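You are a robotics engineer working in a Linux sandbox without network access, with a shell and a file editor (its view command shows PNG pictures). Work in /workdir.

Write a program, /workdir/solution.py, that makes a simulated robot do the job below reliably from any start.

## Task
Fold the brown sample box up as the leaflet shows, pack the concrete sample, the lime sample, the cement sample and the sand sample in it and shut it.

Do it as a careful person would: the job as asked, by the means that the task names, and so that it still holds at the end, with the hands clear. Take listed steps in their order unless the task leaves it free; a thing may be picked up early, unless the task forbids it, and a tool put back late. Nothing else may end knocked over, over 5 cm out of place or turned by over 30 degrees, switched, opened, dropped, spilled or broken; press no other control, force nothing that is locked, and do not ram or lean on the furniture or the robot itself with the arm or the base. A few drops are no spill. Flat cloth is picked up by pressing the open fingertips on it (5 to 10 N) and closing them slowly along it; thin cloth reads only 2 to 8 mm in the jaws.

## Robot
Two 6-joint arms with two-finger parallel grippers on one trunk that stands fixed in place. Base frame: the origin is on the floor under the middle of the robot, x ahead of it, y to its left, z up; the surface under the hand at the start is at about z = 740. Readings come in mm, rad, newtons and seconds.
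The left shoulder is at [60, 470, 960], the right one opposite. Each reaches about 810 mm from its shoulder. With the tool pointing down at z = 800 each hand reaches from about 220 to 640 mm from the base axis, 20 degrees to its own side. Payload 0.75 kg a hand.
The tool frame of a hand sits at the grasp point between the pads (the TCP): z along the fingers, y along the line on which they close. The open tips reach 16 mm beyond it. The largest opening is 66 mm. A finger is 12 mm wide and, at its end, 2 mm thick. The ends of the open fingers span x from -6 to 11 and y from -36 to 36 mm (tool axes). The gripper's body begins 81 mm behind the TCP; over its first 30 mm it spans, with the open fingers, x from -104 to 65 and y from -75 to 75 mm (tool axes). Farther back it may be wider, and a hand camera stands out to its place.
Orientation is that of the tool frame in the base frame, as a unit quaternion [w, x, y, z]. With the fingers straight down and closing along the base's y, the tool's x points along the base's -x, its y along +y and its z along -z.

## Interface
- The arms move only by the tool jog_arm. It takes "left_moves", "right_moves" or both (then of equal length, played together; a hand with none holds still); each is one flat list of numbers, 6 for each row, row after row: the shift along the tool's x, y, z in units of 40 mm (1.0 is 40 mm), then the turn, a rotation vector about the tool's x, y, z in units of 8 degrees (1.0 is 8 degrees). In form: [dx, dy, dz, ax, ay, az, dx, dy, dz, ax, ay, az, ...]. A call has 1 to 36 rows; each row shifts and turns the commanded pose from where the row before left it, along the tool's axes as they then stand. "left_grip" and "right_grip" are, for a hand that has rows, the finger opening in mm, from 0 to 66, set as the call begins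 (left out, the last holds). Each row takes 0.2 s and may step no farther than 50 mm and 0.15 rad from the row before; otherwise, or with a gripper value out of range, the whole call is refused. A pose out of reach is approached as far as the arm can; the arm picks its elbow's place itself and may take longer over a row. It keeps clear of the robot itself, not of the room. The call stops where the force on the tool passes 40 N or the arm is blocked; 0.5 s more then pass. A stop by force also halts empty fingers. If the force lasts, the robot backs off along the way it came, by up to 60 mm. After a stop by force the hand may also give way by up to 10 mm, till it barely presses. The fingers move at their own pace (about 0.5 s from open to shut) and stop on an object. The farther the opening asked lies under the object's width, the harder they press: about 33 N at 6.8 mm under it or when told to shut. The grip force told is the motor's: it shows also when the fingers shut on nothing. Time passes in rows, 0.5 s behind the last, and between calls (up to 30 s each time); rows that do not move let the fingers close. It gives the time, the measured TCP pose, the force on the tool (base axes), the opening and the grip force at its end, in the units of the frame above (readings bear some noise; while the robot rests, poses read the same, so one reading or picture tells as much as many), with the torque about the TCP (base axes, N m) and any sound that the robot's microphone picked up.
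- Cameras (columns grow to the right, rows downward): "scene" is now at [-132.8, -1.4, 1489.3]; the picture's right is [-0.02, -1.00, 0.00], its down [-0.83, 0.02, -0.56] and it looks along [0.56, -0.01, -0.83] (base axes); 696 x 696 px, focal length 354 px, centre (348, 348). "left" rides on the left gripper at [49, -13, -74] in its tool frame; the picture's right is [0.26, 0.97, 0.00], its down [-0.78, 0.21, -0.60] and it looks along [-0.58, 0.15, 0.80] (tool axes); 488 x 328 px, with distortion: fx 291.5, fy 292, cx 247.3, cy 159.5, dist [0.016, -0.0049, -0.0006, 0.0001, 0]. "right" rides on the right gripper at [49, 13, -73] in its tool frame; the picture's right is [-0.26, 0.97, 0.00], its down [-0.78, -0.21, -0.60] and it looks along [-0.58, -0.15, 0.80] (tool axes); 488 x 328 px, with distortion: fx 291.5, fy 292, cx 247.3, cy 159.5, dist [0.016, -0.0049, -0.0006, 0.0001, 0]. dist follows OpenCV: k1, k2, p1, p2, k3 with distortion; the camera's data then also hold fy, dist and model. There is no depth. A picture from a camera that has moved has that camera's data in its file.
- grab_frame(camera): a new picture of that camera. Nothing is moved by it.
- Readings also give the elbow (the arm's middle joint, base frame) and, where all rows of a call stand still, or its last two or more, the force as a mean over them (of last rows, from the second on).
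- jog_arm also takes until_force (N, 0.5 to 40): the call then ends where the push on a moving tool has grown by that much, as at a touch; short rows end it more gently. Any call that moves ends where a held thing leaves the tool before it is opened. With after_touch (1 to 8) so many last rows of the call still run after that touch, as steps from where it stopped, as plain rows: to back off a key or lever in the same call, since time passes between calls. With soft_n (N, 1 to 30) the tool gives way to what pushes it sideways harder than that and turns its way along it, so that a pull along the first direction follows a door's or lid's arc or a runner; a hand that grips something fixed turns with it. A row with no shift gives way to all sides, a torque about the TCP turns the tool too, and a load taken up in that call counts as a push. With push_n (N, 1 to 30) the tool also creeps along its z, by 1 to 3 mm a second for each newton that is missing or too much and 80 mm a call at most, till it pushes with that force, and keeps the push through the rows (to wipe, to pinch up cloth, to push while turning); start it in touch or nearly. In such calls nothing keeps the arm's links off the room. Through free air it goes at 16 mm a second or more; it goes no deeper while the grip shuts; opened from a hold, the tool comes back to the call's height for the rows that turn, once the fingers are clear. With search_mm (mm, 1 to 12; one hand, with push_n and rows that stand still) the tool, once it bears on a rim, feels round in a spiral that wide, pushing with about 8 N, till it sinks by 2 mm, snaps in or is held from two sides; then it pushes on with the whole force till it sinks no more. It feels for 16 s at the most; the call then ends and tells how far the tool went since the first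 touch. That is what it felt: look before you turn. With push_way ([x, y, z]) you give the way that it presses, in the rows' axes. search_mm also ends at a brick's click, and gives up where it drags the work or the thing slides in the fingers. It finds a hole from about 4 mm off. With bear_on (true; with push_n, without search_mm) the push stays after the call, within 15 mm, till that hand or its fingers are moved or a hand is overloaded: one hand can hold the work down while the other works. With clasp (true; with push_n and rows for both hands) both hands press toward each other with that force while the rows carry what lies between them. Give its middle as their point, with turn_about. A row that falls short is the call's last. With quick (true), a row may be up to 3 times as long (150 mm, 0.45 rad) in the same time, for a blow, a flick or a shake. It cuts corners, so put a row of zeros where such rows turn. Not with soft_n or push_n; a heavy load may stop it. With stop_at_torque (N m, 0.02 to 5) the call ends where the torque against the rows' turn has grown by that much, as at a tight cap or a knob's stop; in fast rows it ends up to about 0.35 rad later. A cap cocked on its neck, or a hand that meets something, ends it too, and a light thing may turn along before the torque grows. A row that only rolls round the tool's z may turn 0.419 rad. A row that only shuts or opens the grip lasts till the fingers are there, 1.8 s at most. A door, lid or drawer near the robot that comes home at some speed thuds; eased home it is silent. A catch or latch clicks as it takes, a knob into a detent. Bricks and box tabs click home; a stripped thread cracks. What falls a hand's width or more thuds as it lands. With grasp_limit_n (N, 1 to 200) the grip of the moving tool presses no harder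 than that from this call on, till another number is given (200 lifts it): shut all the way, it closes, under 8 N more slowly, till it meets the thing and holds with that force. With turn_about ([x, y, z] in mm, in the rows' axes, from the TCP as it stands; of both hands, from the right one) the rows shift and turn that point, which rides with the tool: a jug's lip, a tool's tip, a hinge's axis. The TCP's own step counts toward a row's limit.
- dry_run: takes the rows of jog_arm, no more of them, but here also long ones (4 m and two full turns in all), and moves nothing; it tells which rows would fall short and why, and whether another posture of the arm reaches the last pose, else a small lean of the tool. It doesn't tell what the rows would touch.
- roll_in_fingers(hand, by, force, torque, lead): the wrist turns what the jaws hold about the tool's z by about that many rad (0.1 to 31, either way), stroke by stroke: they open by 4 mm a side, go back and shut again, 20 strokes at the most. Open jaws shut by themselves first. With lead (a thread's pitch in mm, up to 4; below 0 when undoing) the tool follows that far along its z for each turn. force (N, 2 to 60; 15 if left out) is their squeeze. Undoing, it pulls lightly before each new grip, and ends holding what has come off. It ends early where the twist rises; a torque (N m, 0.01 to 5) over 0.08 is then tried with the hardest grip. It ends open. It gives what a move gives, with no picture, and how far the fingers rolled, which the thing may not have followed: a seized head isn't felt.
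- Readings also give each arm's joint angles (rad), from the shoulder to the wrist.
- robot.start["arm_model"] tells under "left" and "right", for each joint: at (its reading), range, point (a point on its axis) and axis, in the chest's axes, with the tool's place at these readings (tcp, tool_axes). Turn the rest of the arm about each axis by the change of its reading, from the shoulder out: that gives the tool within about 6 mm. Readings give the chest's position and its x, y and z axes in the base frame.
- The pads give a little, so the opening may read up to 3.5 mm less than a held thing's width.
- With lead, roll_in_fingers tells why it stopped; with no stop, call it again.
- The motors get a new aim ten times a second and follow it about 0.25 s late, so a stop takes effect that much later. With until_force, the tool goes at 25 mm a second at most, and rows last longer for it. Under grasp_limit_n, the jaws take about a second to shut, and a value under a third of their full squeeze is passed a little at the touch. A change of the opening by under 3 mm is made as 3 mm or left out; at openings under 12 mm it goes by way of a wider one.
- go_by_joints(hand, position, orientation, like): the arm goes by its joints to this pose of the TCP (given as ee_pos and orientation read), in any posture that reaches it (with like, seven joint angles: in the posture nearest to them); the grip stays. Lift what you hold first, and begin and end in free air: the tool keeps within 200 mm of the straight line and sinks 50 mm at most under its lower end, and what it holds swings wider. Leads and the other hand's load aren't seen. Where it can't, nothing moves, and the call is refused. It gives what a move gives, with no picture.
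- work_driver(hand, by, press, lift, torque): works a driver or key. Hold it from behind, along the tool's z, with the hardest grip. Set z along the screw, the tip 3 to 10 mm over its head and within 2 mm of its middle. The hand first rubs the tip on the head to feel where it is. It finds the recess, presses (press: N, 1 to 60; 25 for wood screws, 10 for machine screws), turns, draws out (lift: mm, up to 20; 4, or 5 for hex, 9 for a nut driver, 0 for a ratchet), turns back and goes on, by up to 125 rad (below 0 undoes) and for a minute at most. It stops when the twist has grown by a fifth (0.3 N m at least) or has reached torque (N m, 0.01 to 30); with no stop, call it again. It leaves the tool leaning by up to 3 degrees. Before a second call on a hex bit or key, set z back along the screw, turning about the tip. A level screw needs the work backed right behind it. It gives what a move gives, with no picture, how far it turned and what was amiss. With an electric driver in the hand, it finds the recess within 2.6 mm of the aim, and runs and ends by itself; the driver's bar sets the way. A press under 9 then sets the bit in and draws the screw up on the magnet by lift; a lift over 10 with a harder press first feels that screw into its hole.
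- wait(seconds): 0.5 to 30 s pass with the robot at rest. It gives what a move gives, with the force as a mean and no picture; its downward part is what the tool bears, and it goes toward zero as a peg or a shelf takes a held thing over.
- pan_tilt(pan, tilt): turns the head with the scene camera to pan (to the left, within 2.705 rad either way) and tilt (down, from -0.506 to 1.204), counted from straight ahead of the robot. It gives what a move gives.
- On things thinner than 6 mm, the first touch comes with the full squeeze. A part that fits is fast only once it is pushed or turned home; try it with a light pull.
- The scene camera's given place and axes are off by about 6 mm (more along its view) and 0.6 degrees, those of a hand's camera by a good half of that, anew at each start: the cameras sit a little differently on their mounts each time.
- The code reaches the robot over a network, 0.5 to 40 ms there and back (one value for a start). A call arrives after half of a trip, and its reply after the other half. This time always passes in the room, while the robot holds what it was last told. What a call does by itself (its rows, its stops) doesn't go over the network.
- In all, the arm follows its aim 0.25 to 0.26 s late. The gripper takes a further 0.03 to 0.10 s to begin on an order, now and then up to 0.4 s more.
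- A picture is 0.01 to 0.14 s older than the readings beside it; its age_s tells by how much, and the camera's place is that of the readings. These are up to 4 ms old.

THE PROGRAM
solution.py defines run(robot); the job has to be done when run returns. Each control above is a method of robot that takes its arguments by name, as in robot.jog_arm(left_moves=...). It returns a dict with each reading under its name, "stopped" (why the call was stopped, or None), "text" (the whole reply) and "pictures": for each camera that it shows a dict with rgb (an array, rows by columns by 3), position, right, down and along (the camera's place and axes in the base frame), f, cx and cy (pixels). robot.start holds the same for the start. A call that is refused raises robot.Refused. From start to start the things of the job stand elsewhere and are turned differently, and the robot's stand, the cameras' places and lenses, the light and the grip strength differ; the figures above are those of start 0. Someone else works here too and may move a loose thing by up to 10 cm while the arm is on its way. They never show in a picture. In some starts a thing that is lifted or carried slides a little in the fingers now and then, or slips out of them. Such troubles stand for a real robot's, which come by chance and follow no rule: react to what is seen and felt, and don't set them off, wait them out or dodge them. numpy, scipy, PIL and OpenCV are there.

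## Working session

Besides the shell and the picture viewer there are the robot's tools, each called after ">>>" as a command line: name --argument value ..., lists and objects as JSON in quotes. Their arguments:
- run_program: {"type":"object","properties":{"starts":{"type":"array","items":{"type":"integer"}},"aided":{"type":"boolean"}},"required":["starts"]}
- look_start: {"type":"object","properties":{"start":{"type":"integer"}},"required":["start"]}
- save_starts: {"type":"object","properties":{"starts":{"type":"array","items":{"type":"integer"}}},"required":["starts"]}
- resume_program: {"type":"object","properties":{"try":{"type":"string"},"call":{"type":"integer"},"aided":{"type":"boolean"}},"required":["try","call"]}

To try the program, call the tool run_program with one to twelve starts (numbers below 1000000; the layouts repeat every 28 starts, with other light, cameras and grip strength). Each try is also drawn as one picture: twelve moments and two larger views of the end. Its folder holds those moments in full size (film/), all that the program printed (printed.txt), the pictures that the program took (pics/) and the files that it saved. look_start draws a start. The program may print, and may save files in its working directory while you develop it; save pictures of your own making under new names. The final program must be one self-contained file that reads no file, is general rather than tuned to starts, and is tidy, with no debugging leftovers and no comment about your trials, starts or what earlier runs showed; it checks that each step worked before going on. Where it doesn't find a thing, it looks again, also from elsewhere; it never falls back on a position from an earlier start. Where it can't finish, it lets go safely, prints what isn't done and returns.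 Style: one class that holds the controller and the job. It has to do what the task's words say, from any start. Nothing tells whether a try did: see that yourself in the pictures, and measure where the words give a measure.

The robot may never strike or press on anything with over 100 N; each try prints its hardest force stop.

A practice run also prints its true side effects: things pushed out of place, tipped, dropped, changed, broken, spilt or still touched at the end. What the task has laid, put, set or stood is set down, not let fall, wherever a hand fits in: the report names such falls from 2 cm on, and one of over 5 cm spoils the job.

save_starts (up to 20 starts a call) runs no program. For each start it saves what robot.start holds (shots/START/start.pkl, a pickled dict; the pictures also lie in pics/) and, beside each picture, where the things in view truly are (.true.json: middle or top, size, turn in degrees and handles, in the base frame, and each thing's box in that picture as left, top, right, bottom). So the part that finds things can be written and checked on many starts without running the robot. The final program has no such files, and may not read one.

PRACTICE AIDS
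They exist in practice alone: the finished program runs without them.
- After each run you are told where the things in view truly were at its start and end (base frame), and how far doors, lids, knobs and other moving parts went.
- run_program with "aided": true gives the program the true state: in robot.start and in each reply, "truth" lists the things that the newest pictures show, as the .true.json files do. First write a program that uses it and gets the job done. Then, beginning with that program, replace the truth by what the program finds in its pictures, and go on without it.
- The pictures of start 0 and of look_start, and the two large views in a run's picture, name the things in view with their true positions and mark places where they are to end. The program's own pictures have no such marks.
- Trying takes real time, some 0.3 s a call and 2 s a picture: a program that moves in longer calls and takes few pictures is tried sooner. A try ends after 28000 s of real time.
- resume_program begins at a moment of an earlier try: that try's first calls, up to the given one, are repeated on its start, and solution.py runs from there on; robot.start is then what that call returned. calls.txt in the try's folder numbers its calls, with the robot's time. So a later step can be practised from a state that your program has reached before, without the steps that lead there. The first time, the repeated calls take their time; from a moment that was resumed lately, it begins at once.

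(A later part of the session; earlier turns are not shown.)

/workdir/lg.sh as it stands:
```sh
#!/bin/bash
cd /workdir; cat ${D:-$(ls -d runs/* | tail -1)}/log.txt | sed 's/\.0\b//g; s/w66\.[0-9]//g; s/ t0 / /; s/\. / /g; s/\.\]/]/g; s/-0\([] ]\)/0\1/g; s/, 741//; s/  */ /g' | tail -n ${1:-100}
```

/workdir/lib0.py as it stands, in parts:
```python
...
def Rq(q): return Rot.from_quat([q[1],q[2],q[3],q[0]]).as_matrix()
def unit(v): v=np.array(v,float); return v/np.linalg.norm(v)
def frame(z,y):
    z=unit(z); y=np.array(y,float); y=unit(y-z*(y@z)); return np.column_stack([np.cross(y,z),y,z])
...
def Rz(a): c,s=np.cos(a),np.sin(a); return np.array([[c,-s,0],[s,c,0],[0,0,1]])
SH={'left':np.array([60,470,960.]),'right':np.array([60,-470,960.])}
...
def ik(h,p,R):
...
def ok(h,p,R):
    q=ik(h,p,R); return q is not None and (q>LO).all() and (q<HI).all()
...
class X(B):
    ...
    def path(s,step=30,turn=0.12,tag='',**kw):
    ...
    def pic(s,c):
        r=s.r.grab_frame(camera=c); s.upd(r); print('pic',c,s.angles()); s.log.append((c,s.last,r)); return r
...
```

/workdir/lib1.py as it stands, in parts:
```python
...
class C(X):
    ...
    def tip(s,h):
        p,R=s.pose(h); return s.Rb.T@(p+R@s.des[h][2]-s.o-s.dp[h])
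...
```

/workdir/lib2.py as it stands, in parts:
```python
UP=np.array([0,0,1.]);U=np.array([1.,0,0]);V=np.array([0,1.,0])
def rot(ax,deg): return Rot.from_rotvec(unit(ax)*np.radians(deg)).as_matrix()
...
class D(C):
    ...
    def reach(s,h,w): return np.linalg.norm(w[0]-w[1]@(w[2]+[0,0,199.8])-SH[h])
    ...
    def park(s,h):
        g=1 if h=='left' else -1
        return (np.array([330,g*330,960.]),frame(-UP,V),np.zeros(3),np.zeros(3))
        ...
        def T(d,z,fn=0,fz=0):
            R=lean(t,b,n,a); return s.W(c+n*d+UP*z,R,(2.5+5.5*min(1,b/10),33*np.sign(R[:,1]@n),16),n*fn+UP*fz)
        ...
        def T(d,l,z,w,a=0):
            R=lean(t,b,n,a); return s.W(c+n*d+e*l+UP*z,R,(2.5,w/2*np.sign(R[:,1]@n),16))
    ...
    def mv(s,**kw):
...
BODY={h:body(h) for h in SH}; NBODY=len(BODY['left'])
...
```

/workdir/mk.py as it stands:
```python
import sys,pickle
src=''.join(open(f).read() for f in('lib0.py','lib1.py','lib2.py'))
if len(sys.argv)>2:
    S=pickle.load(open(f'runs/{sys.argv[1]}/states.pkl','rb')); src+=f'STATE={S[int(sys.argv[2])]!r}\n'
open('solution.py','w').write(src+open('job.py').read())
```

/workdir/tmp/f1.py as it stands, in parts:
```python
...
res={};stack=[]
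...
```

```bash
cd /workdir && ./lg.sh 70 | sed 's/ [lr][bf]e=[0-9.]*//g; s/ \(iw\|wt\|fw\|ls\|rs\)=[0-9.]*//g'
```

```text
=== stage 12 begins after call 119
[388] r at[-26.8 -267.9 219.7] e[-1.4 1.2 -0.3] r[0 0 0] F[4 3 -1] w39.4 box[388, -65, 742] -6 
[391] pick l at[2.8 315.8 11.9] e[-1.6 -1.1 -0.1] r[0 0 0] F[1 -1 2] box[388, -65, 742] -6 
[394] grip l at[1.2 315.1 9.9] e[-3.2 -1.8 -2.1] r[0 0 0] F[0 0 3] w45.5 box[388, -65, 742] -6 
[396] carry l at[30.4 471.6 11.2] e[-4.2 -2.2 -2.8] r[-1 0 0] F[-3 0 2] w45.5 box[388, -65, 742] -6 
[397] drop l at[30.3 471.1 9.6] e[-4.2 -2.6 -3.4] r[-1 0 0] F[-2 0 3] w54.5 box[388, -65, 742] -6 
[399] up l at[29.7 471.6 104.3] e[-4.8 -2.1 -5.7] r[-1 0 0] F[0 -1 -4] w54.5 box[388, -65, 742] -6 
[402] pick l at[-116.7 271.9 12.2] e[-2.7 -0.2 0.2] r[0 0 0] F[1 0 2] w65.5 box[388, -65, 742] -6 
[404] grip l at[-116.9 272.6 10.5] e[-2.9 0.4 -1.5] r[0 0 0] F[1 0 6] w45.5 box[388, -65, 742] -6 
[407] carry l at[-118 453 12.6] e[-3.6 -2.5 -1.4] r[-1 0 0] F[1 -1 2] w45.5 box[388, -65, 742] -6 
[408] drop l at[-119.1 453.3 11.1] e[-4.8 -2.1 -1.9] r[-1 0 0] F[-2 0 2] w54.5 box[388, -65, 742] -6 
[409] up l at[-117.5 454 108.3] e[-3.1 -1.5 -1.7] r[-1 0 0] F[0 -1 -5] w54.5 box[388, -65, 742] -6 
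=== stage 13 begins after call 130
[414] hold b44 r at[-45.2 186.5 24.9] e[-0.2 1.5 -3.1] r[0 0 0] F[-4 -8 4] w0 box[388, -65, 742] -6 
[416] press CLEAR[192 23 102] r at[-44.1 185.7 -1.3] e[0.9 0.7 -4.3] r[-1 -3 3] F[3 8 19] w0 box[388, -65, 742] -6 
[422] fold b20 l at[129.9 187.1 12.8] e[-2.6 -0.9 -2.2] r[0 0 0] F[2 -1 2] w65.5 box[388, -66, 742] -6 
[423] table l at[130.1 187.6 0.4] e[-1.4 -0.4 1.4] r[0 0 0] F[-3 2 14] w64.4 box[388, -66, 742] -6 
[424] edge CLEAR[45 23 102] l at[121.9 187.9 0.8] e[-1.6 -0.1 1.8] r[-1 0 0] F[24 -5 0] r at[-44.5 185.3 -1.1] e[0.5 0.3 -4.1] r[-2 -3 3] F[-7 -2 24] w0 box[388, -66, 742] -6 
[428] lift l at[112.5 189.8 23.1] e[-2.5 1.8 0.7] r[-1 1 0] F[22 -5 0] box[388, -65, 742] -6 rlw=40 
[431] under CLEAR[43 23 102] l at[120.6 188.8 0.9] e[0.1 0.8 0.9] r[-1 0 0] F[15 -4 -1] w65.8 r at[-46.1 185.7 -1.3] e[-1.1 0.7 -4.3] r[-2 -3 3] F[3 6 21] w0 box[388, -65, 742] -6 rlw=16 
[433] mid l at[99.8 188.6 22.9] e[-0.7 0.6 2.1] r[-1 1 1] F[16 -4 -1] box[388, -65, 742] -6 rlw=64 
[437] over CLEAR[13 70 215] l at[52.7 182.3 6.8] e[-11.3 -5.7 0 ] r[1 0 -2] F[3 -2 24] w64.1 box[388, -65, 742] -6 rlw=172 
[438] wait l at[52.6 182.3 6.8] e[-11.4 -5.7 0 ] r[1 0 -3] F[3 -2 25] w64.1 r at[-46 185.6 -1.4] e[-1 0.6 -4.4] r[-2 -3 3] F[2 7 20] w0 box[388, -65, 742] -6 rlw=172 
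[443] free CLEAR[13 72 216] l at[112.7 189.6 91.4] e[-4.2 1.6 -8.6] r[0 1 0] F[1 -1 -4] w65.5 box[388, -65, 742] -6 rlw=98 
=== stage 14 begins after call 141
[447] l at[-102.2 387.7 219.7] e[-3.2 1 -0.3] r[-1 0 0] F[5 -2 0] w65.5 box[388, -65, 742] -6 rlw=98 
[449] release CLEAR[127 23 102] r at[-48.3 185.6 93.2] e[-3.3 0.6 -9.8] r[-1 0 0] F[1 0 -4] w0 box[388, -65, 742] -6 rlw=98 
[451] hold b48 r at[47.9 185.6 25.3] e[2.9 0.6 -2.7] r[0 0 0] F[-4 -5 4] w0 box[388, -65, 742] -6 rlw=98 
[454] press CLEAR[196 16 191] r at[51.1 179.8 -2.4] e[6.1 -5.2 -5.4] r[-3 -5 3] F[6 8 22] w0 box[388, -65, 742] -6 rlw=98 
[458] fold b20 l at[-134.6 188.4 15.5] e[-2.1 0.4 0.5] r[0 0 0] F[1 -1 2] w65.5 box[388, -65, 742] -6 rlw=98 
[460] table l at[-133.6 189.1 0.8] e[-2.1 1.1 1.8] r[0 0 0] F[-9 11 18] box[388, -65, 742] -6 rlw=98 
[461] edge CLEAR[51 16 41] l at[-133.5 189.3 0.8] e[-10 1.3 1.8] r[0 0 -1] F[-16 10 18] r at[43.6 182.3 -2.4] e[-1.4 -2.7 -5.4] r[-3 -4 3] F[3 4 24] w0 box[388, -65, 742] -6 rlw=98 
[465] lift l at[-110.5 194 21.4] e[4.4 6 -1 ] r[0 -1 1] F[-1 2 -6] w65.5 box[388, -65, 742] -6 rlw=98 
[467] under CLEAR[49 16 42] l at[-140.9 184 0.7] e[-20.4 -4 0.7] r[0 1 -2] F[-10 9 13] r at[65.1 171.8 -2.2] e[20.1 -13.2 -5.2] r[-3 -5 2] F[4 7 21] w0 box[388, -65, 742] -6 rlw=87 
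[470] mid l at[-105.2 187.3 22.8] e[-4.7 -0.7 1.9] r[-1 0 0] F[-1 0 -5] w65.5 box[388, -65, 742] -6 rlw=86 
[473] over CLEAR[21 65 75] l at[-74.5 194.7 3 ] e[-10.5 6.7 -3.7] r[1 0 -2] F[-6 8 20] w65.8 box[388, -65, 742] -6 rlw=86 
```

```bash
cd /workdir && cat fit0.py; ls runs; ls runs/007_start0 runs/007_start0/pics | head -80; sed -n '/^def run/,$p' runs/007_start0/solution.py; ls tmp
```

```text
from lib0 import *
import cv2
from scipy.optimize import least_squares
HALF=[(0,282),(71.7,282),(82.5,248),(87,248),(87,239),(123.5,227.3),(123.5,157.7),(113,139),(98,124),(87,120.7),(87,115),(92,115),(95,117.3),(124,117.3),(134,100),(134,68.2),(135.4,68.2),(135.4,-68.2),(134.5,-68.2),(134.5,-104),(123,-124),(95,-124),(93,-114.5),(88,-114.5),(88,-162.7),(70,-162.7),(69,-165),(36,-165),(35,-162.7),(0,-162.7)]
def outline(H=HALF): return np.array(H+[(-u,v) for u,v in H[-2:0:-1]])
def project(c,P,R=None,p=None):
    if R is None: R=np.column_stack([c['right'],c['down'],c['along']]);p=c['position']
    d=(P-p)@R; z=np.maximum(d[...,2],1); x=d[...,0]/z;y=d[...,1]/z
    if 'dist' in c:
        k1,k2,p1,p2,k3=c['dist'];r=np.minimum(x*x+y*y,2);k=1+k1*r+k2*r*r+k3*r**3
        x,y=x*k+2*p1*x*y+p2*(r+2*x*x),y*k+p1*(r+2*y*y)+2*p2*x*y
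    return np.stack([c['cx']+c['f']*x,c['cy']+c.get('fy',c['f'])*y],-1)
def samp(im,uv): 
    uv=uv.astype(np.float32); return cv2.remap(im,uv[...,0],uv[...,1],cv2.INTER_LINEAR,borderMode=cv2.BORDER_CONSTANT,borderValue=np.nan)
def fitcam(c,o,Rb,H=HALF):
    im=c['rgb'].astype(np.float32); L=im.mean(2); ch=cv2.GaussianBlur((im[...,0]-im[...,2])/(L+10),(0,0),.8)
    dark=cv2.erode((cv2.GaussianBlur(L,(0,0),1)<0.55*np.percentile(L,80)).astype(np.uint8),np.ones((5,5)))
    ch[cv2.dilate(dark,np.ones((13,13)))>0]=np.nan
    O=outline(H);P=[];N=[]
    for a,b in zip(O,np.roll(O,-1,0)):
        l=np.linalg.norm(b-a);n=int(l/3)
        if l<8: continue
        for t in (np.arange(n)+.5)/n: P.append(a+(b-a)*t);N.append([-(b-a)[1]/l,(b-a)[0]/l])
    P=np.array(P);N=np.array(N);W=lambda P,z=2.9:o+np.c_[P,np.zeros(len(P))+z]@Rb.T
    R0=Rot.from_matrix(np.column_stack([c['right'],c['down'],c['along']])).as_matrix();p0=c['position']
    piv=p0+R0[:,2]*90
    def cam(x): 
        D=Rot.from_rotvec(x[3:]/100).as_matrix(); return D@R0,piv+D@(p0-piv)+x[:3]
    x=np.zeros(6)
    for rad in (45,30,20,12,6,4,3,3):
        R,p=cam(x); facing=((p-W(P))@Rb)[:,:2]; Z=np.where((facing*N).sum(1)>0,1.,2.9)
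        a=project(c,W(P,Z),R,p); t=project(c,W(P+N@[[0,1],[-1,0]],Z),R,p)-a; n=t@np.array([[0,-1],[1,0]]); n/=np.linalg.norm(n,axis=1)[:,None]; n*=np.sign((n*(project(c,W(P+N,Z),R,p)-a)).sum(1))[:,None]
        s=np.arange(-rad-2,rad+2.01,.5); pr=samp(ch,a[:,None]+n[:,None]*s[:,None]); g=np.nan_to_num(pr[:,:-8]-pr[:,8:]); g2=np.nan_to_num(pr[:,2:-6]-pr[:,6:-2])+g*.5
        k=g2.argmax(1); good=(g[np.arange(len(k)),k]>0.12)&(k>0)&(k<g.shape[1]-1)
        tgt=a+n*s[k+4][:,None]
        if good.sum()<15: return None
        f=lambda x:np.r_[((project(c,W(P,Z)[good],*cam(x))-tgt[good])*n[good]).sum(1),x*.1]
        r=least_squares(f,x,loss='cauchy',f_scale=max(rad/6,.6)); x=r.x
    return x,cam(x),good.sum(),np.median(np.abs(r.fun[:-6])),np.sqrt(np.diag(np.linalg.inv(r.jac.T@r.jac)))
003_start0
004_start0
005_start0
006_start0
007_start0
007_start17
007_start21
008_start0
009_start0
010_start0
011_start0
012_start0
013_start0
014_start0
015_start0
016_start0
017_start0
018_start0
019_start0
020_start0
021_start0
022_start0
023_start0
024_start0
025_start0
026_start0
027_start0
028_start0
029_start0
runs/007_start0:
calls.txt
film
film.png
id.pkl
log.pkl
pics
printed.txt
solution.py

runs/007_start0/pics:
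000_left.json
000_left.png
000_right.json
000_right.png
000_scene.json
000_scene.png
115_left.json
115_left.png
117_left.json
117_left.png
120_left.json
120_left.png
122_left.json
122_left.png
124_left.json
124_left.png
127_left.json
127_left.png
129_left.json
129_left.png
132_left.json
132_left.png
134_left.json
134_left.png
137_left.json
137_left.png
139_left.json
139_left.png
141_left.json
141_left.png
143_left.json
143_left.png
145_left.json
145_left.png
149_right.json
149_right.png
151_right.json
151_right.png
154_right.json
154_right.png
156_right.json
156_right.png
159_right.json
159_right.png
161_right.json
161_right.png
163_right.json
163_right.png
165_right.json
165_right.png
167_right.json
167_right.png
170_right.json
170_right.png
172_right.json
172_right.png
174_right.json
174_right.png
176_right.json
176_right.png
178_right.json
178_right.png
181_scene.json
181_scene.png
def run(robot):
    b=X(robot); rng=np.random.default_rng(1); data=[]
    b.show=lambda *a:None
    def rec(tag):
        data.append((tag,{h:b.cmd[h] for h in SH},{k:v for k,v in b.last.items() if k not in('pictures','truth','text')}))
    for base in ((380,200,900,25),(300,130,830,10),(480,130,830,40)):
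        ps={h:(np.array([base[0],sg*base[1],base[2]],float),frame(tilt(base[3],sg*120),[0,1,0])) for h,sg in(('left',1),('right',-1))}
        b.path(**ps); rec('base')
        q0={h:ik(h,*ps[h]) for h in SH}
        amp=np.array([.03,.03,.03,.08,.08,.08])
        for k in range(30):
            if k<6: d=np.ones(6)*[1,0.8,0.6,0.3,-1,0][k]
            else: d=np.clip(d+rng.normal(0,.45,6),-1,1)
            b.path(**{h:fk(h,q0[h]+d*amp)[:2] for h in SH}); rec('rand')
            if k==4:
                b.last=robot.wait(seconds=2); rec('wait')
    pickle.dump(data,open('id.pkl','wb'))
    b.path(left=(np.array([350,350,950.]),frame([0,0,-1],[0,1,0])),right=(np.array([350,-350,950.]),frame([0,0,-1],[0,1,0])))
    for h,sg in(('left',1),('right',-1)):
        n=0
        while n<14:
            t=b.P(rng.choice([-95,95]),rng.choice([-100,100]),3)
            p,R=campose(h,t,tilt(rng.uniform(0,35),rng.uniform(0,360)),rng.uniform(150,300),Rz(rng.uniform(-2,2))@[0,1,0])
            q=ik(h,p,R)
            if not ok(h,p,R) or p[2]<800 or R[2,2]>-0.6 or q[4]<0.3 or abs(q[5])>2.7 or sg*p[1]<-50 or p[0]<260: continue
            b.path(**{h:(p,R)}); b.pic(h); n+=1
        b.path(**{h:(np.array([350,sg*350,950.]),frame([0,0,-1],[0,1,0]))})
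    b.pic('scene')
    b.save()
all0.png
all1.png
avg.png
avg.py
c.py
f1.py
geo.py
id.py
id2.py
k.py
list.py
m.png
ortho.py
res.pkl
top.py
```

```bash
cd /workdir && cat tmp/f1.py; python3 - <<'E'
import pickle,numpy as np
np.set_printoptions(precision=1,suppress=True,linewidth=150)
r=pickle.load(open('tmp/res.pkl','rb')); print(type(r),len(r)); print(r[0] if isinstance(r,list) else list(r)[:3])
E
```

```text
import sys; sys.path.insert(0,'/workdir')
from fit0 import *
S=4
U,V=np.meshgrid(np.arange(150,-150,-1/S),np.arange(295,-180,-1/S),indexing='ij')
res={};stack=[]
for s in (0,17,21):
    L=pickle.load(open(f'runs/007_start{s}/log.pkl','rb'))
    T={short(t['name']):t for l in L for t in l[2]['truth']}
    a=np.array(T['lid flap']['pivot'])-T['inner wall']['pivot']; Rb=Rz(np.arctan2(-a[0],a[1])); o=np.array(T['']['centre'][:2]+[740])
    for h,last,r in L:
        c=r['pictures'][h]; z=fitcam(c,o,Rb)
        if z is None: print(s,h,'fail');continue
        x,(R,p),n,e,sd=z
        print(s,h,x[:3].round(1),np.degrees(x[3:]/100).round(1),n,round(e,2),sd.max().round(1))
        res.setdefault((s,h),[]).append((last,c,R,p,n,e,sd))
        if h!='scene' and e<.6 and n>80:
            im=c['rgb'].astype(np.float32); Lm=im.mean(2)
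            dark=cv2.erode((Lm<0.55*np.percentile(Lm,80)).astype(np.uint8),np.ones((7,7))); im[cv2.dilate(dark,np.ones((15,15)))>0]=np.nan
            w=samp(im,project(c,o+np.stack([U,V,U*0+2.9],-1)@Rb.T,R,p)).mean(2); w/=np.nanmedian(w); stack.append(w.astype(np.float16))
pickle.dump(res,open('tmp/res.pkl','wb'))
st=np.array(stack); m=np.zeros(U.shape,np.float32)
import warnings; warnings.simplefilter('ignore')
for i in range(0,U.shape[0],100): m[i:i+100]=np.nanmedian(st[:,i:i+100].astype(np.float32),0)
m=np.clip((np.nan_to_num(m)-.6)*400,0,255).astype(np.uint8); m=cv2.cvtColor(m,cv2.COLOR_GRAY2BGR)
for u,v in outline(): cv2.circle(m,(int((295-v)*S),int((150-u)*S)),2,(0,0,255),-1)
cv2.imwrite('tmp/m.png',m)
<class 'dict'> 9
[(0, 'left'), (0, 'right'), (0, 'scene')]
```

```bash
cd /workdir && cat > tmp/f2.py <<'E'
import sys; sys.path.insert(0,'/workdir')
from fit0 import *
np.set_printoptions(precision=1,suppress=True,linewidth=170)
res=pickle.load(open('tmp/res.pkl','rb'))
for (s,h),L in res.items():
    if h=='scene': continue
    print(s,h)
    for last,c,R,p,n,e,sd in L:
        if e>.8 or n<50 or sd.max()>1.5: continue
        p0=np.array(last[h+'_ee_pos']);R0=Rq(last[h+'_orientation'])
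        Rc=Rot.from_matrix(np.column_stack([c['right'],c['down'],c['along']])).as_matrix()
        D=R@Rc.T; tip=p0+R0@[2.5,0,16]; tt=p+D@(tip-c['position'])
        rv=np.degrees(Rot.from_matrix(D).as_rotvec())
        print('  tip',tip.round(0),'z',R0[:,2],'x',R0[:,0],'| dtip',tt-tip,'tool',R0.T@(tt-tip),'rot',rv,'tool',R0.T@rv,n,round(e,2),sd.max().round(1))
E
python3 tmp/f2.py
```

```text
0 left
0 right
17 left
17 right
21 left
21 right
```

```bash
cd /workdir && python3 tmp/f1.py 2>&1 | head -100
```

```text
0 left [-0.6  6.8  0.3] [ 1.   0.3 -1.1] 177 0.08 2.5
0 left [2.8 1.5 4.6] [3.3 0.4 0.6] 76 0.46 2.8
0 left [-37.4   3.5  -0.8] [  0.1 -22.   -1.2] 73 0.4 10.5
0 left [ 5.5  8.9 12.8] [-0.8  0.9 -0. ] 69 0.46 13.0
0 left [-0.4  0.5 -3. ] [ 2.2  0.2 -0.9] 88 0.07 6.8
0 left [-5.4 17.5 -2.7] [-1.3 -2.2 -3.2] 104 0.16 8.2
0 left [-1.3  1.7 -1.4] [ 2.9  0.1 -0.2] 114 0.03 2.1
0 left [ 0.1  0.9 -1.3] [3.1 0.7 0.1] 113 0.04 2.5
0 left [ 1.3  1.7 -1.6] [ 2.7  1.2 -0. ] 111 0.04 2.5
0 left [2.2 5.8 2.1] [ 1.4  0.9 -1.1] 102 0.25 3.2
0 left [2.4 3.7 2.9] [ 1.4  0.5 -1.2] 103 0.46 2.9
0 left [1.5 4.1 1.7] [ 1.7  0.5 -1.2] 110 0.43 2.8
0 left [10.9 -6.3  7.3] [ 3.1  2.9 -0.7] 113 0.05 6.0
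0 left [ 9.8 -6.   7.5] [ 3.   2.7 -0.6] 112 0.04 6.0
0 right [-5.3  3.7  3.8] [ 0.   2.3 -3.2] 174 0.47 3.4
0 right [1.6 4.  9.1] [ 1.1  2.1 -2.8] 177 0.32 2.3
0 right [19.4 -9.6  4.4] [ 2.1  8.2 -1.4] 105 0.1 5.8
0 right [  2.1 -10.4   2.2] [ 1.9  4.5 -3. ] 149 0.41 2.4
0 right fail
0 right fail
0 right [-12.8   3.8   3.9] [-2.3 -1.7 -4.4] 46 0.1 9.7
0 right [-2.3  8.9 19. ] [-3.7  2.1 -1.4] 54 0.43 13.7
0 right [-4.2 16.2 25.5] [-5.9  2.3 -1.5] 55 0.1 10.4
0 right [-1.6 -2.6  0.7] [-0.1 -0.8 -1.3] 19 0.04 11.5
0 right [-17.1   2.3 -10.7] [-1.  -3.3 -2.6] 64 0.4 10.2
0 right [-0.3 -2.3 25.8] [-1.1  4.8 -1.2] 45 0.04 17.9
0 right [-0.1 -0.8 31.8] [-2.1  5.3 -1.1] 48 0.14 18.1
0 right fail
0 scene [-12.8  -2.2 -12.9] [-0.4 -0.9 -0.2] 417 0.01 3.8
17 left [ 0.4 -6.8  4.5] [ 3.4 -1.4 -3.5] 104 0.04 8.0
17 left [ 3.7 -4.5  5.1] [-0.7 -1.8 -3.8] 87 0.51 3.3
17 left [ 0.1 -7.2  2.2] [ 1.3 -4.4 -5.2] 143 0.45 2.1
17 left [14.6 14.6  2.1] [-6.   6.4 -2.7] 102 0.36 8.0
17 left [-6.3 -5.4 -2.2] [ 2.8 -5.7 -4.2] 140 0.38 2.9
17 left [-13.7  -0.3  -9.7] [ 1.8 -9.3 -4.6] 105 0.48 5.4
17 left [-15.   -4.9  -8.8] [ 5.2 -4.8 -4. ] 128 0.45 2.2
17 left [-7.5 13.  10.8] [-1.4 -6.5 -3.1] 133 0.19 15.5
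17 left [  6.2  -2.  -15. ] [ 2.2 -1.3 -1.2] 127 0.23 4.4
17 left [  9.   -1.6 -10.8] [ 0.5 -0.2 -0.2] 138 0.37 4.8
17 left [11.9 -1.7 -2.1] [ 0.5 -2.1 -1.4] 136 0.4 5.3
17 left [-13.6  -2.1   1.4] [ 0.3 -8.3 -7.4] 90 0.5 5.8
17 left [  0.5   0.2 -10.1] [ 1.  -3.7 -1.1] 26 0.25 10.1
17 left [-44.8  -0.2  -0.8] [ -0.3 -18.8  -2.7] 20 0.06 17.3
17 right [31.3  2.3 -1.1] [-0.6 13.7  0.5] 92 0.44 5.9
17 right [ 6.2 -2.2 -0.8] [ 0.4  1.6 -0.4] 53 0.35 4.4
17 right [-0.6  2.6  0.5] [ 1.3 -0.3  0.2] 104 0.44 2.2
17 right [-0.2  5.9  0. ] [ 2.2  0.9 -0.1] 56 0.04 2.7
17 right [-3.7  4.6 -2.2] [0.8 8.9 0.4] 53 0.03 2.9
17 right [-2.9  8.   1.5] [0.5 1.4 0.5] 77 0.2 2.5
17 right [1.6 7.  1.2] [ 0.3 -0.9  0.2] 130 0.07 2.6
17 right [ 2.9  0.4 -3.4] [ 1.3  0.1 -0. ] 110 0.08 1.9
17 right [1.1 3.4 1.1] [ 0.4 -1.   0.3] 78 0.25 2.3
17 right [ 9.8 34.   2.8] [-23.7   9.1   4.2] 43 0.02 23.2
17 right [27.2  4.1  6.1] [-1.8 20.5  1.2] 45 0.06 11.6
17 right [20.3  5.2  5.5] [-2.6 16.4  1.4] 41 0.03 19.4
17 right [-0.5  0.6  0.4] [0.6 0.  0.3] 111 0.32 4.8
17 right [-17.1   1.5  12. ] [ 1.7 -8.6 -0.2] 102 0.19 10.9
17 scene [-14.5  -1.5   2.9] [ 0.3 -1.5  0.2] 172 0.01 9.5
21 left [-3.2 -2.8  6. ] [ 0.  -1.  -1.3] 136 0.04 4.4
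21 left [-7.2 -1.9  3.1] [-0.8 -1.2 -1.7] 181 0.47 3.6
21 left [-13.1  -3.1  -2.4] [  5.8 -16.6  -0.2] 54 0.3 7.4
21 left [-49.4   1.5   0.2] [ -2.4 -28.7  -1.6] 64 0.1 11.1
21 left [-4.7  1.6  3.1] [-0.7  0.5 -1.9] 160 0.45 2.0
21 left [11.   3.1 -1.9] [-2.1  5.5 -0.8] 99 0.43 4.5
21 left [-3.7 -6.6  1.6] [ 1.4 -1.9 -1.3] 85 0.05 8.2
21 left [-7.5 -2.1  2. ] [ 0.  -2.2 -1.6] 103 0.07 3.4
21 left [-3.1 -4.2  4. ] [ 0.6 -1.4 -1.8] 133 0.42 2.1
21 left [-3.1 -4.3  3.9] [ 0.6 -1.5 -1.9] 123 0.02 1.8
21 left [-3.9 -4.8  3.9] [ 0.8 -1.7 -2. ] 120 0.15 1.7
21 left [-2.5  4.6 11.6] [-3.4  0.4 -1. ] 75 0.47 8.9
21 left [-2.6 -4.   6.2] [ 1.3  1.  -1.2] 83 0.03 7.7
21 left [-6.8 -0.   3.3] [ 0.3 -5.6 -1.6] 60 0.08 5.6
21 right [-10.5  -8.9   0.5] [ 3.1 -4.2  2.4] 85 0.46 3.0
21 right [ 12.8 -11.    0.3] [ 3.1  6.6 -2.3] 107 0.43 4.5
21 right [ 4.6 -4.6  6. ] [ 1.8  1.3 -0.7] 128 0.44 5.6
21 right [0.4 1.3 0.5] [-0.1  0.3 -0.5] 131 0.05 1.9
21 right [-0.5  3.6  1.6] [-0.8  0.2 -0.5] 166 0.47 3.0
21 right [1.2 2.3 2.5] [-1.1  0.1 -0. ] 171 0.29 2.4
21 right [ 0.9 -2.2  2.4] [-1.   1.7  1.4] 97 0.31 7.5
21 right [ 1.3 -2.6 14.7] [-2.4 -0.   1.4] 144 0.03 1.8
21 right [-2.4 -2.3  0.7] [-0.1  1.7  0.9] 110 0.08 4.7
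21 right [ 0.  -5.1  7.1] [-1.2  0.4  1.2] 116 0.08 3.6
21 right [ 0.9 -5.6  6.8] [-2.5  0.7  2.4] 60 0.45 6.1
21 right [-4.2 -2.8 -3.3] [0.1 2.3 0. ] 106 0.03 3.5
21 right [-0.1 -5.3 -2.3] [-0.4  2.4  0.4] 80 0.47 7.8
21 right [-0.7 -5.  -5.5] [ 0.9  4.9 -0.2] 82 0.13 3.2
21 scene [ -4.3  -1.2 -17.8] [ 0.  -1.5  0.4] 310 0.01 6.8
```

```bash
cd /workdir && cp job.py job_lid.py && cat > job.py <<'E'
def run(robot):
    s=D(robot); rng=np.random.default_rng(1); data=[]
    s.show=lambda *a:None
    s.mv(left=s.park('left'),right=s.park('right'),step=45); s.pic('scene')
    names={'left':min(('lime sample','sand sample'),key=lambda n:np.linalg.norm(np.array(s.T[n]['centre'][:2])-[380,380])),'right':'cement sample'}
    def G(h,p,z):
        d=SH[h]-p; d[2]=0; d=unit(d); b=0
        while True:
            R=rot(np.cross(UP,d),b)@frame(-UP,V); w=(p+UP*z,R,np.array([2.5,0,16]),np.zeros(3))
            if s.reach(h,w)<585: return w
            b+=3
    P={h:np.array([*s.T[names[h]]['centre'][:2],740.]) for h in SH}
    s.mv(**{h:[G(h,P[h],110),G(h,P[h],10)] for h in SH},step=35)
    s.mv(**{h:G(h,P[h],10) for h in SH},left_grip=0,right_grip=0,n=4)
    def rec(h): data.append((h,{k:v for k,v in s.last.items() if k not in('pictures','truth','text')},s.seen.get(names[h])))
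    for h in SH: rec(h)
    s.mv(**{h:[G(h,P[h],110),s.park(h)] for h in SH},step=35)
    for h,sg in(('left',1),('right',-1)):
        n=0
        while n<45:
            p=np.array([rng.uniform(290,510),sg*rng.uniform(-120,250),rng.uniform(795,850)])
            az=rng.uniform(-2,2); d=Rz(az)@(V*sg); b=rng.uniform(0,45)
            R=rot(np.cross(UP,d),b)@frame(-UP,Rz(-sg*rng.uniform(-.4,1.9))@V); w=(p,R,np.array([2.5,0,16]),np.zeros(3))
            q=ik(h,p-R@w[2],R)
            if q is None or s.reach(h,w)>580 or not ok(h,p-R@w[2],R) or q[4]<0.35 or abs(q[5])>2.7 or q[1]>1.15: continue
            B_=p-R@w[2]+BODY[h]@R.T
            if B_[:,0].min()<200 or B_[:,0].max()>580 or B_[:,2].min()<790: continue
            try: s.mv(**{h:w},step=40,turn=.13)
            except Exception as e: pickle.dump(data,open('err.pkl','wb')); raise
            rec(h); n+=1
        s.mv(**{h:s.park(h)},step=40)
    pickle.dump(data,open('err.pkl','wb'))
E
python3 mk.py
```

```text
(no output)
```

>>> run_program --starts '[0,17,21,5]' --aided true

```text
start 0: the program ran to its end; ended at 210 s after 97 calls; force stops 0; side effects: sample lime is still touched; sample cement is still touched; picture: runs/030_start0/film.png
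truly, at the start (base frame, mm): brown sample box middle [389.0, -81.0, 741.0], turned -6.0 degrees; concrete sample middle [363.0, -315.0, 754.0], turned 24.0 degrees; brown sample box inside top [390.0, -79.0, 743.0], turned -6.0 degrees; lime sample middle [431.0, 248.0, 756.0], turned 72.0 degrees; cement sample middle [579.0, -413.0, 756.0], turned -174.0 degrees; sand sample middle [308.0, 218.0, 756.0], turned -118.0 degrees; brown sample box back wall middle [399.0, 12.0, 741.0], turned to -0.0 degrees (shut 90.0, open 0.0); brown sample box lid middle [407.0, 100.0, 741.0], turned to 0.0 degrees (shut 90.0, open 0.0); brown sample box left back ear middle [286.0, 23.0, 741.0], turned to 0.0 degrees (shut 90.0, open 0.0); brown sample box left lid wing middle [305.0, 113.0, 741.0], turned to 0.0 degrees (shut 90.0, open 0.0); brown sample box inner wall middle [375.0, -223.0, 741.0], turned to 0.0 degrees (shut 90.0, open 0.0); brown sample box wall top middle [378.0, -198.0, 741.0], turned to -0.0 degrees (shut 90.0, open 0.0); brown sample box front wall middle [380.0, -174.0, 741.0], turned to -0.0 degrees (shut 90.0, open 0.0); brown sample box left front ear middle [268.0, -164.0, 741.0], turned to -0.0 degrees (shut 90.0, open 0.0); brown sample box left side middle [277.0, -70.0, 741.0], turned to 0.0 degrees (shut 90.0, open 0.0); brown sample box lid flap middle [416.0, 183.0, 741.0], turned to 0.0 degrees (shut 90.0, open 0.0)
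truly, at the end (base frame, mm): brown sample box middle [389.0, -81.0, 741.0], turned -6.0 degrees; concrete sample middle [363.0, -315.0, 754.0], turned 24.0 degrees; brown sample box inside top [390.0, -79.0, 743.0], turned -6.0 degrees; lime sample middle [328.0, 336.0, 953.0], turned 72.0 degrees; cement sample middle [326.0, -329.0, 954.0], turned -173.0 degrees; sand sample middle [308.0, 218.0, 756.0], turned -118.0 degrees; brown sample box inner wall middle [375.0, -223.0, 741.0], turned to 0.0 degrees (shut 90.0, open 0.0); brown sample box wall top middle [378.0, -198.0, 741.0], turned to -0.0 degrees (shut 90.0, open 0.0); brown sample box front wall middle [380.0, -174.0, 741.0], turned to -0.0 degrees (shut 90.0, open 0.0); brown sample box left front ear middle [268.0, -164.0, 741.0], turned to -0.0 degrees (shut 90.0, open 0.0); brown sample box lid flap middle [416.0, 183.0, 741.0], turned to 0.0 degrees (shut 90.0, open 0.0); brown sample box right front ear middle [492.0, -187.0, 741.0], turned to -0.0 degrees (shut 90.0, open 0.0); brown sample box left lid wing middle [305.0, 113.0, 741.0], turned to 0.0 degrees (shut 90.0, open 0.0); brown sample box lid middle [407.0, 100.0, 741.0], turned to 0.0 degrees (shut 90.0, open 0.0); brown sample box left side middle [277.0, -70.0, 741.0], turned to 0.0 degrees (shut 90.0, open 0.0); brown sample box right side middle [502.0, -92.0, 741.0], turned to 0.0 degrees (shut 90.0, open 0.0)
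truly, parts that move: brown sample box back wall turns from 90 (shut) to 0 (open) degrees: -0 at the start, -0 to -0 on the way, -0 at the end; brown sample box lid turns from 90 (shut) to 0 (open) degrees: 0 at the start, 0 to 0 on the way, 0 at the end; brown sample box left back ear turns from 90 (shut) to 0 (open) degrees: 0 at the start, 0 to 0 on the way, 0 at the end; brown sample box left lid wing turns from 90 (shut) to 0 (open) degrees: 0 at the start, 0 to 0 on the way, 0 at the end; brown sample box inner wall turns from 90 (shut) to 0 (open) degrees: 0 at the start, 0 to 0 on the way, 0 at the end; brown sample box wall top turns from 90 (shut) to 0 (open) degrees: -0 at the start, -0 to -0 on the way, -0 at the end; brown sample box front wall turns from 90 (shut) to 0 (open) degrees: -0 at the start, -0 to -0 on the way, -0 at the end; brown sample box left front ear turns from 90 (shut) to 0 (open) degrees: -0 at the start, -0 to -0 on the way, -0 at the end

start 17: the program ran to its end; ended at 209 s after 97 calls; force stops 0; side effects: sample cement is still touched; sample sand is still touched; picture: runs/030_start17/film.png
truly, at the start (base frame, mm): brown sample box middle [391.0, 48.0, 741.0], turned 176.0 degrees; concrete sample middle [378.0, -331.0, 754.0], turned 176.0 degrees; brown sample box inside top [391.0, 46.0, 743.0], turned 176.0 degrees; lime sample middle [557.0, 234.0, 756.0], turned 34.0 degrees; cement sample middle [508.0, -288.0, 756.0], turned -67.0 degrees; sand sample middle [570.0, 377.0, 756.0], turned -175.0 degrees; brown sample box lid middle [377.0, -133.0, 741.0], turned to 0.0 degrees (shut 90.0, open 0.0); brown sample box lid flap middle [371.0, -216.0, 741.0], turned to 0.0 degrees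 (shut 90.0, open 0.0); brown sample box wall top middle [400.0, 166.0, 741.0], turned to -0.0 degrees (shut 90.0, open 0.0); brown sample box inner wall middle [402.0, 190.0, 741.0], turned to 0.0 degrees (shut 90.0, open 0.0); brown sample box front wall middle [398.0, 141.0, 741.0], turned to -0.0 degrees (shut 90.0, open 0.0); brown sample box left lid wing middle [480.0, -143.0, 741.0], turned to 0.0 degrees (shut 90.0, open 0.0); brown sample box right front ear middle [285.0, 152.0, 741.0], turned to -0.0 degrees (shut 90.0, open 0.0); brown sample box right lid wing middle [274.0, -128.0, 741.0], turned to 0.0 degrees (shut 90.0, open 0.0); brown sample box back wall middle [384.0, -45.0, 741.0], turned to -0.0 degrees (shut 90.0, open 0.0); brown sample box left front ear middle [511.0, 135.0, 741.0], turned to -0.0 degrees (shut 90.0, open 0.0)
truly, at the end (base frame, mm): brown sample box middle [391.0, 48.0, 741.0], turned 176.0 degrees; concrete sample middle [378.0, -331.0, 754.0], turned 176.0 degrees; brown sample box inside top [391.0, 46.0, 743.0], turned 176.0 degrees; lime sample middle [557.0, 234.0, 756.0], turned 34.0 degrees; cement sample middle [321.0, -328.0, 953.0], turned -66.0 degrees; sand sample middle [328.0, 331.0, 955.0], turned -175.0 degrees; brown sample box lid flap middle [371.0, -216.0, 741.0], turned to 0.0 degrees (shut 90.0, open 0.0); brown sample box inner wall middle [402.0, 190.0, 741.0], turned to 0.0 degrees (shut 90.0, open 0.0); brown sample box wall top middle [400.0, 166.0, 741.0], turned to -0.0 degrees (shut 90.0, open 0.0); brown sample box right front ear middle [285.0, 152.0, 741.0], turned to -0.0 degrees (shut 90.0, open 0.0); brown sample box front wall middle [398.0, 141.0, 741.0], turned to -0.0 degrees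 (shut 90.0, open 0.0); brown sample box lid middle [377.0, -133.0, 741.0], turned to 0.0 degrees (shut 90.0, open 0.0); brown sample box right lid wing middle [274.0, -128.0, 741.0], turned to 0.0 degrees (shut 90.0, open 0.0); brown sample box left lid wing middle [480.0, -143.0, 741.0], turned to 0.0 degrees (shut 90.0, open 0.0); brown sample box left front ear middle [511.0, 135.0, 741.0], turned to -0.0 degrees (shut 90.0, open 0.0); brown sample box right side middle [278.0, 57.0, 741.0], turned to 0.0 degrees (shut 90.0, open 0.0)
truly, parts that move: brown sample box lid turns from 90 (shut) to 0 (open) degrees: 0 at the start, 0 to 0 on the way, 0 at the end; brown sample box lid flap turns from 90 (shut) to 0 (open) degrees: 0 at the start, 0 to 0 on the way, 0 at the end; brown sample box wall top turns from 90 (shut) to 0 (open) degrees: -0 at the start, -0 to -0 on the way, -0 at the end; brown sample box inner wall turns from 90 (shut) to 0 (open) degrees: 0 at the start, 0 to 0 on the way, 0 at the end; brown sample box front wall turns from 90 (shut) to 0 (open) degrees: -0 at the start, -0 to -0 on the way, -0 at the end; brown sample box left lid wing turns from 90 (shut) to 0 (open) degrees: 0 at the start, 0 to 0 on the way, 0 at the end; brown sample box right front ear turns from 90 (shut) to 0 (open) degrees: -0 at the start, -0 to -0 on the way, -0 at the end; brown sample box right lid wing turns from 90 (shut) to 0 (open) degrees: 0 at the start, 0 to 0 on the way, 0 at the end

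start 21: the program ran to its end; ended at 211 s after 97 calls; force stops 0; side effects: sample lime is still touched; sample cement is still touched; picture: runs/030_start21/film.png
truly, at the start (base frame, mm): brown sample box middle [486.0, -38.0, 741.0], turned 5.0 degrees; concrete sample middle [332.0, -233.0, 754.0], turned 55.0 degrees; brown sample box inside top [486.0, -36.0, 743.0], turned 5.0 degrees; lime sample middle [437.0, 333.0, 756.0], turned 59.0 degrees; cement sample middle [469.0, -311.0, 756.0], turned -119.0 degrees; sand sample middle [445.0, 489.0, 756.0], turned 105.0 degrees; brown sample box left front ear middle [382.0, -142.0, 741.0], turned to -0.0 degrees (shut 90.0, open 0.0); brown sample box left side middle [373.0, -47.0, 741.0], turned to 0.0 degrees (shut 90.0, open 0.0); brown sample box left lid wing middle [367.0, 137.0, 741.0], turned to 0.0 degrees (shut 90.0, open 0.0); brown sample box lid flap middle [463.0, 226.0, 741.0], turned to 0.0 degrees (shut 90.0, open 0.0); brown sample box lid middle [470.0, 143.0, 741.0], turned to 0.0 degrees (shut 90.0, open 0.0); brown sample box left back ear middle [366.0, 45.0, 741.0], turned to 0.0 degrees (shut 90.0, open 0.0); brown sample box front wall middle [494.0, -130.0, 741.0], turned to -0.0 degrees (shut 90.0, open 0.0); brown sample box wall top middle [496.0, -155.0, 741.0], turned to -0.0 degrees (shut 90.0, open 0.0); brown sample box inner wall middle [499.0, -180.0, 741.0], turned to 0.0 degrees (shut 90.0, open 0.0); brown sample box back wall middle [478.0, 55.0, 741.0], turned to -0.0 degrees (shut 90.0, open 0.0)
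truly, at the end (base frame, mm): brown sample box middle [486.0, -38.0, 741.0], turned 5.0 degrees; concrete sample middle [332.0, -233.0, 754.0], turned 55.0 degrees; brown sample box inside top [486.0, -36.0, 743.0], turned 5.0 degrees; lime sample middle [328.0, 335.0, 953.0], turned 59.0 degrees; cement sample middle [327.0, -331.0, 953.0], turned -120.0 degrees; sand sample middle [445.0, 489.0, 756.0], turned 105.0 degrees; brown sample box lid flap middle [463.0, 226.0, 741.0], turned to 0.0 degrees (shut 90.0, open 0.0); brown sample box left front ear middle [382.0, -142.0, 741.0], turned to -0.0 degrees (shut 90.0, open 0.0); brown sample box left lid wing middle [367.0, 137.0, 741.0], turned to 0.0 degrees (shut 90.0, open 0.0); brown sample box inner wall middle [499.0, -180.0, 741.0], turned to 0.0 degrees (shut 90.0, open 0.0); brown sample box lid middle [470.0, 143.0, 741.0], turned to 0.0 degrees (shut 90.0, open 0.0); brown sample box wall top middle [496.0, -155.0, 741.0], turned to -0.0 degrees (shut 90.0, open 0.0); brown sample box front wall middle [494.0, -130.0, 741.0], turned to -0.0 degrees (shut 90.0, open 0.0); brown sample box left side middle [373.0, -47.0, 741.0], turned to 0.0 degrees (shut 90.0, open 0.0); brown sample box left back ear middle [366.0, 45.0, 741.0], turned to 0.0 degrees (shut 90.0, open 0.0); brown sample box right lid wing middle [573.0, 155.0, 741.0], turned to 0.0 degrees (shut 90.0, open 0.0)
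truly, parts that move: brown sample box left front ear turns from 90 (shut) to 0 (open) degrees: -0 at the start, -0 to -0 on the way, -0 at the end; brown sample box left side turns from 90 (shut) to 0 (open) degrees: 0 at the start, 0 to 0 on the way, 0 at the end; brown sample box left lid wing turns from 90 (shut) to 0 (open) degrees: 0 at the start, 0 to 0 on the way, 0 at the end; brown sample box lid flap turns from 90 (shut) to 0 (open) degrees: 0 at the start, 0 to 0 on the way, 0 at the end; brown sample box lid turns from 90 (shut) to 0 (open) degrees: 0 at the start, 0 to 0 on the way, 0 at the end; brown sample box left back ear turns from 90 (shut) to 0 (open) degrees: 0 at the start, 0 to 0 on the way, 0 at the end; brown sample box front wall turns from 90 (shut) to 0 (open) degrees: -0 at the start, -0 to -0 on the way, -0 at the end; brown sample box wall top turns from 90 (shut) to 0 (open) degrees: -0 at the start, -0 to -0 on the way, -0 at the end

start 5: the program ran to its end; ended at 211 s after 97 calls; force stops 0; side effects: sample lime is still touched; sample cement is still touched; picture: runs/030_start5/film.png
truly, at the start (base frame, mm): brown sample box middle [423.0, 128.0, 741.0], turned -33.0 degrees; concrete sample middle [335.0, -249.0, 754.0], turned 118.0 degrees; brown sample box inside top [424.0, 129.0, 743.0], turned -33.0 degrees; lime sample middle [375.0, 376.0, 756.0], turned 17.0 degrees; cement sample middle [535.0, -200.0, 756.0], turned 91.0 degrees; sand sample middle [521.0, 431.0, 756.0], turned 110.0 degrees; brown sample box inner wall middle [345.0, 8.0, 741.0], turned to 0.0 degrees (shut 90.0, open 0.0); brown sample box wall top middle [359.0, 29.0, 741.0], turned to -0.0 degrees (shut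 90.0, open 0.0); brown sample box left back ear middle [378.0, 267.0, 741.0], turned to 0.0 degrees (shut 90.0, open 0.0); brown sample box front wall middle [372.0, 50.0, 741.0], turned to -0.0 degrees (shut 90.0, open 0.0); brown sample box left side middle [328.0, 189.0, 741.0], turned to 0.0 degrees (shut 90.0, open 0.0); brown sample box right front ear middle [466.0, -13.0, 741.0], turned to -0.0 degrees (shut 90.0, open 0.0); brown sample box left lid wing middle [436.0, 339.0, 741.0], turned to 0.0 degrees (shut 90.0, open 0.0); brown sample box back wall middle [474.0, 206.0, 741.0], turned to -0.0 degrees (shut 90.0, open 0.0); brown sample box left front ear middle [276.0, 109.0, 741.0], turned to -0.0 degrees (shut 90.0, open 0.0); brown sample box lid middle [521.0, 280.0, 741.0], turned to 0.0 degrees (shut 90.0, open 0.0)
truly, at the end (base frame, mm): brown sample box middle [423.0, 128.0, 741.0], turned -33.0 degrees; concrete sample middle [335.0, -249.0, 754.0], turned 118.0 degrees; brown sample box inside top [424.0, 129.0, 743.0], turned -33.0 degrees; lime sample middle [331.0, 338.0, 950.0], turned 18.0 degrees; cement sample middle [323.0, -328.0, 940.0], turned 95.0 degrees; sand sample middle [521.0, 431.0, 756.0], turned 110.0 degrees; brown sample box left back ear middle [378.0, 267.0, 741.0], turned to 0.0 degrees (shut 90.0, open 0.0); brown sample box left lid wing middle [436.0, 339.0, 741.0], turned to 0.0 degrees (shut 90.0, open 0.0); brown sample box left side middle [328.0, 189.0, 741.0], turned to 0.0 degrees (shut 90.0, open 0.0); brown sample box back wall middle [474.0, 206.0, 741.0], turned to -0.0 degrees (shut 90.0, open 0.0); brown sample box lid middle [521.0, 280.0, 741.0], turned to 0.0 degrees (shut 90.0, open 0.0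); brown sample box lid flap middle [567.0, 350.0, 741.0], turned to 0.0 degrees (shut 90.0, open 0.0); brown sample box left front ear middle [276.0, 109.0, 741.0], turned to -0.0 degrees (shut 90.0, open 0.0); brown sample box front wall middle [372.0, 50.0, 741.0], turned to -0.0 degrees (shut 90.0, open 0.0); brown sample box right lid wing middle [609.0, 227.0, 741.0], turned to 0.0 degrees (shut 90.0, open 0.0); brown sample box right back ear middle [568.0, 144.0, 741.0], turned to 0.0 degrees (shut 90.0, open 0.0)
truly, parts that move: brown sample box inner wall turns from 90 (shut) to 0 (open) degrees: 0 at the start, 0 to 0 on the way, 0 at the end; brown sample box wall top turns from 90 (shut) to 0 (open) degrees: -0 at the start, -0 to -0 on the way, -0 at the end; brown sample box left back ear turns from 90 (shut) to 0 (open) degrees: 0 at the start, 0 to 0 on the way, 0 at the end; brown sample box front wall turns from 90 (shut) to 0 (open) degrees: -0 at the start, -0 to -0 on the way, -0 at the end; brown sample box left side turns from 90 (shut) to 0 (open) degrees: 0 at the start, 0 to 0 on the way, 0 at the end; brown sample box right front ear turns from 90 (shut) to 0 (open) degrees: -0 at the start, -0 to -0 on the way, -0 at the end; brown sample box left lid wing turns from 90 (shut) to 0 (open) degrees: 0 at the start, 0 to 0 on the way, 0 at the end; brown sample box back wall turns from 90 (shut) to 0 (open) degrees: -0 at the start, -0 to -0 on the way, -0 at the end
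```

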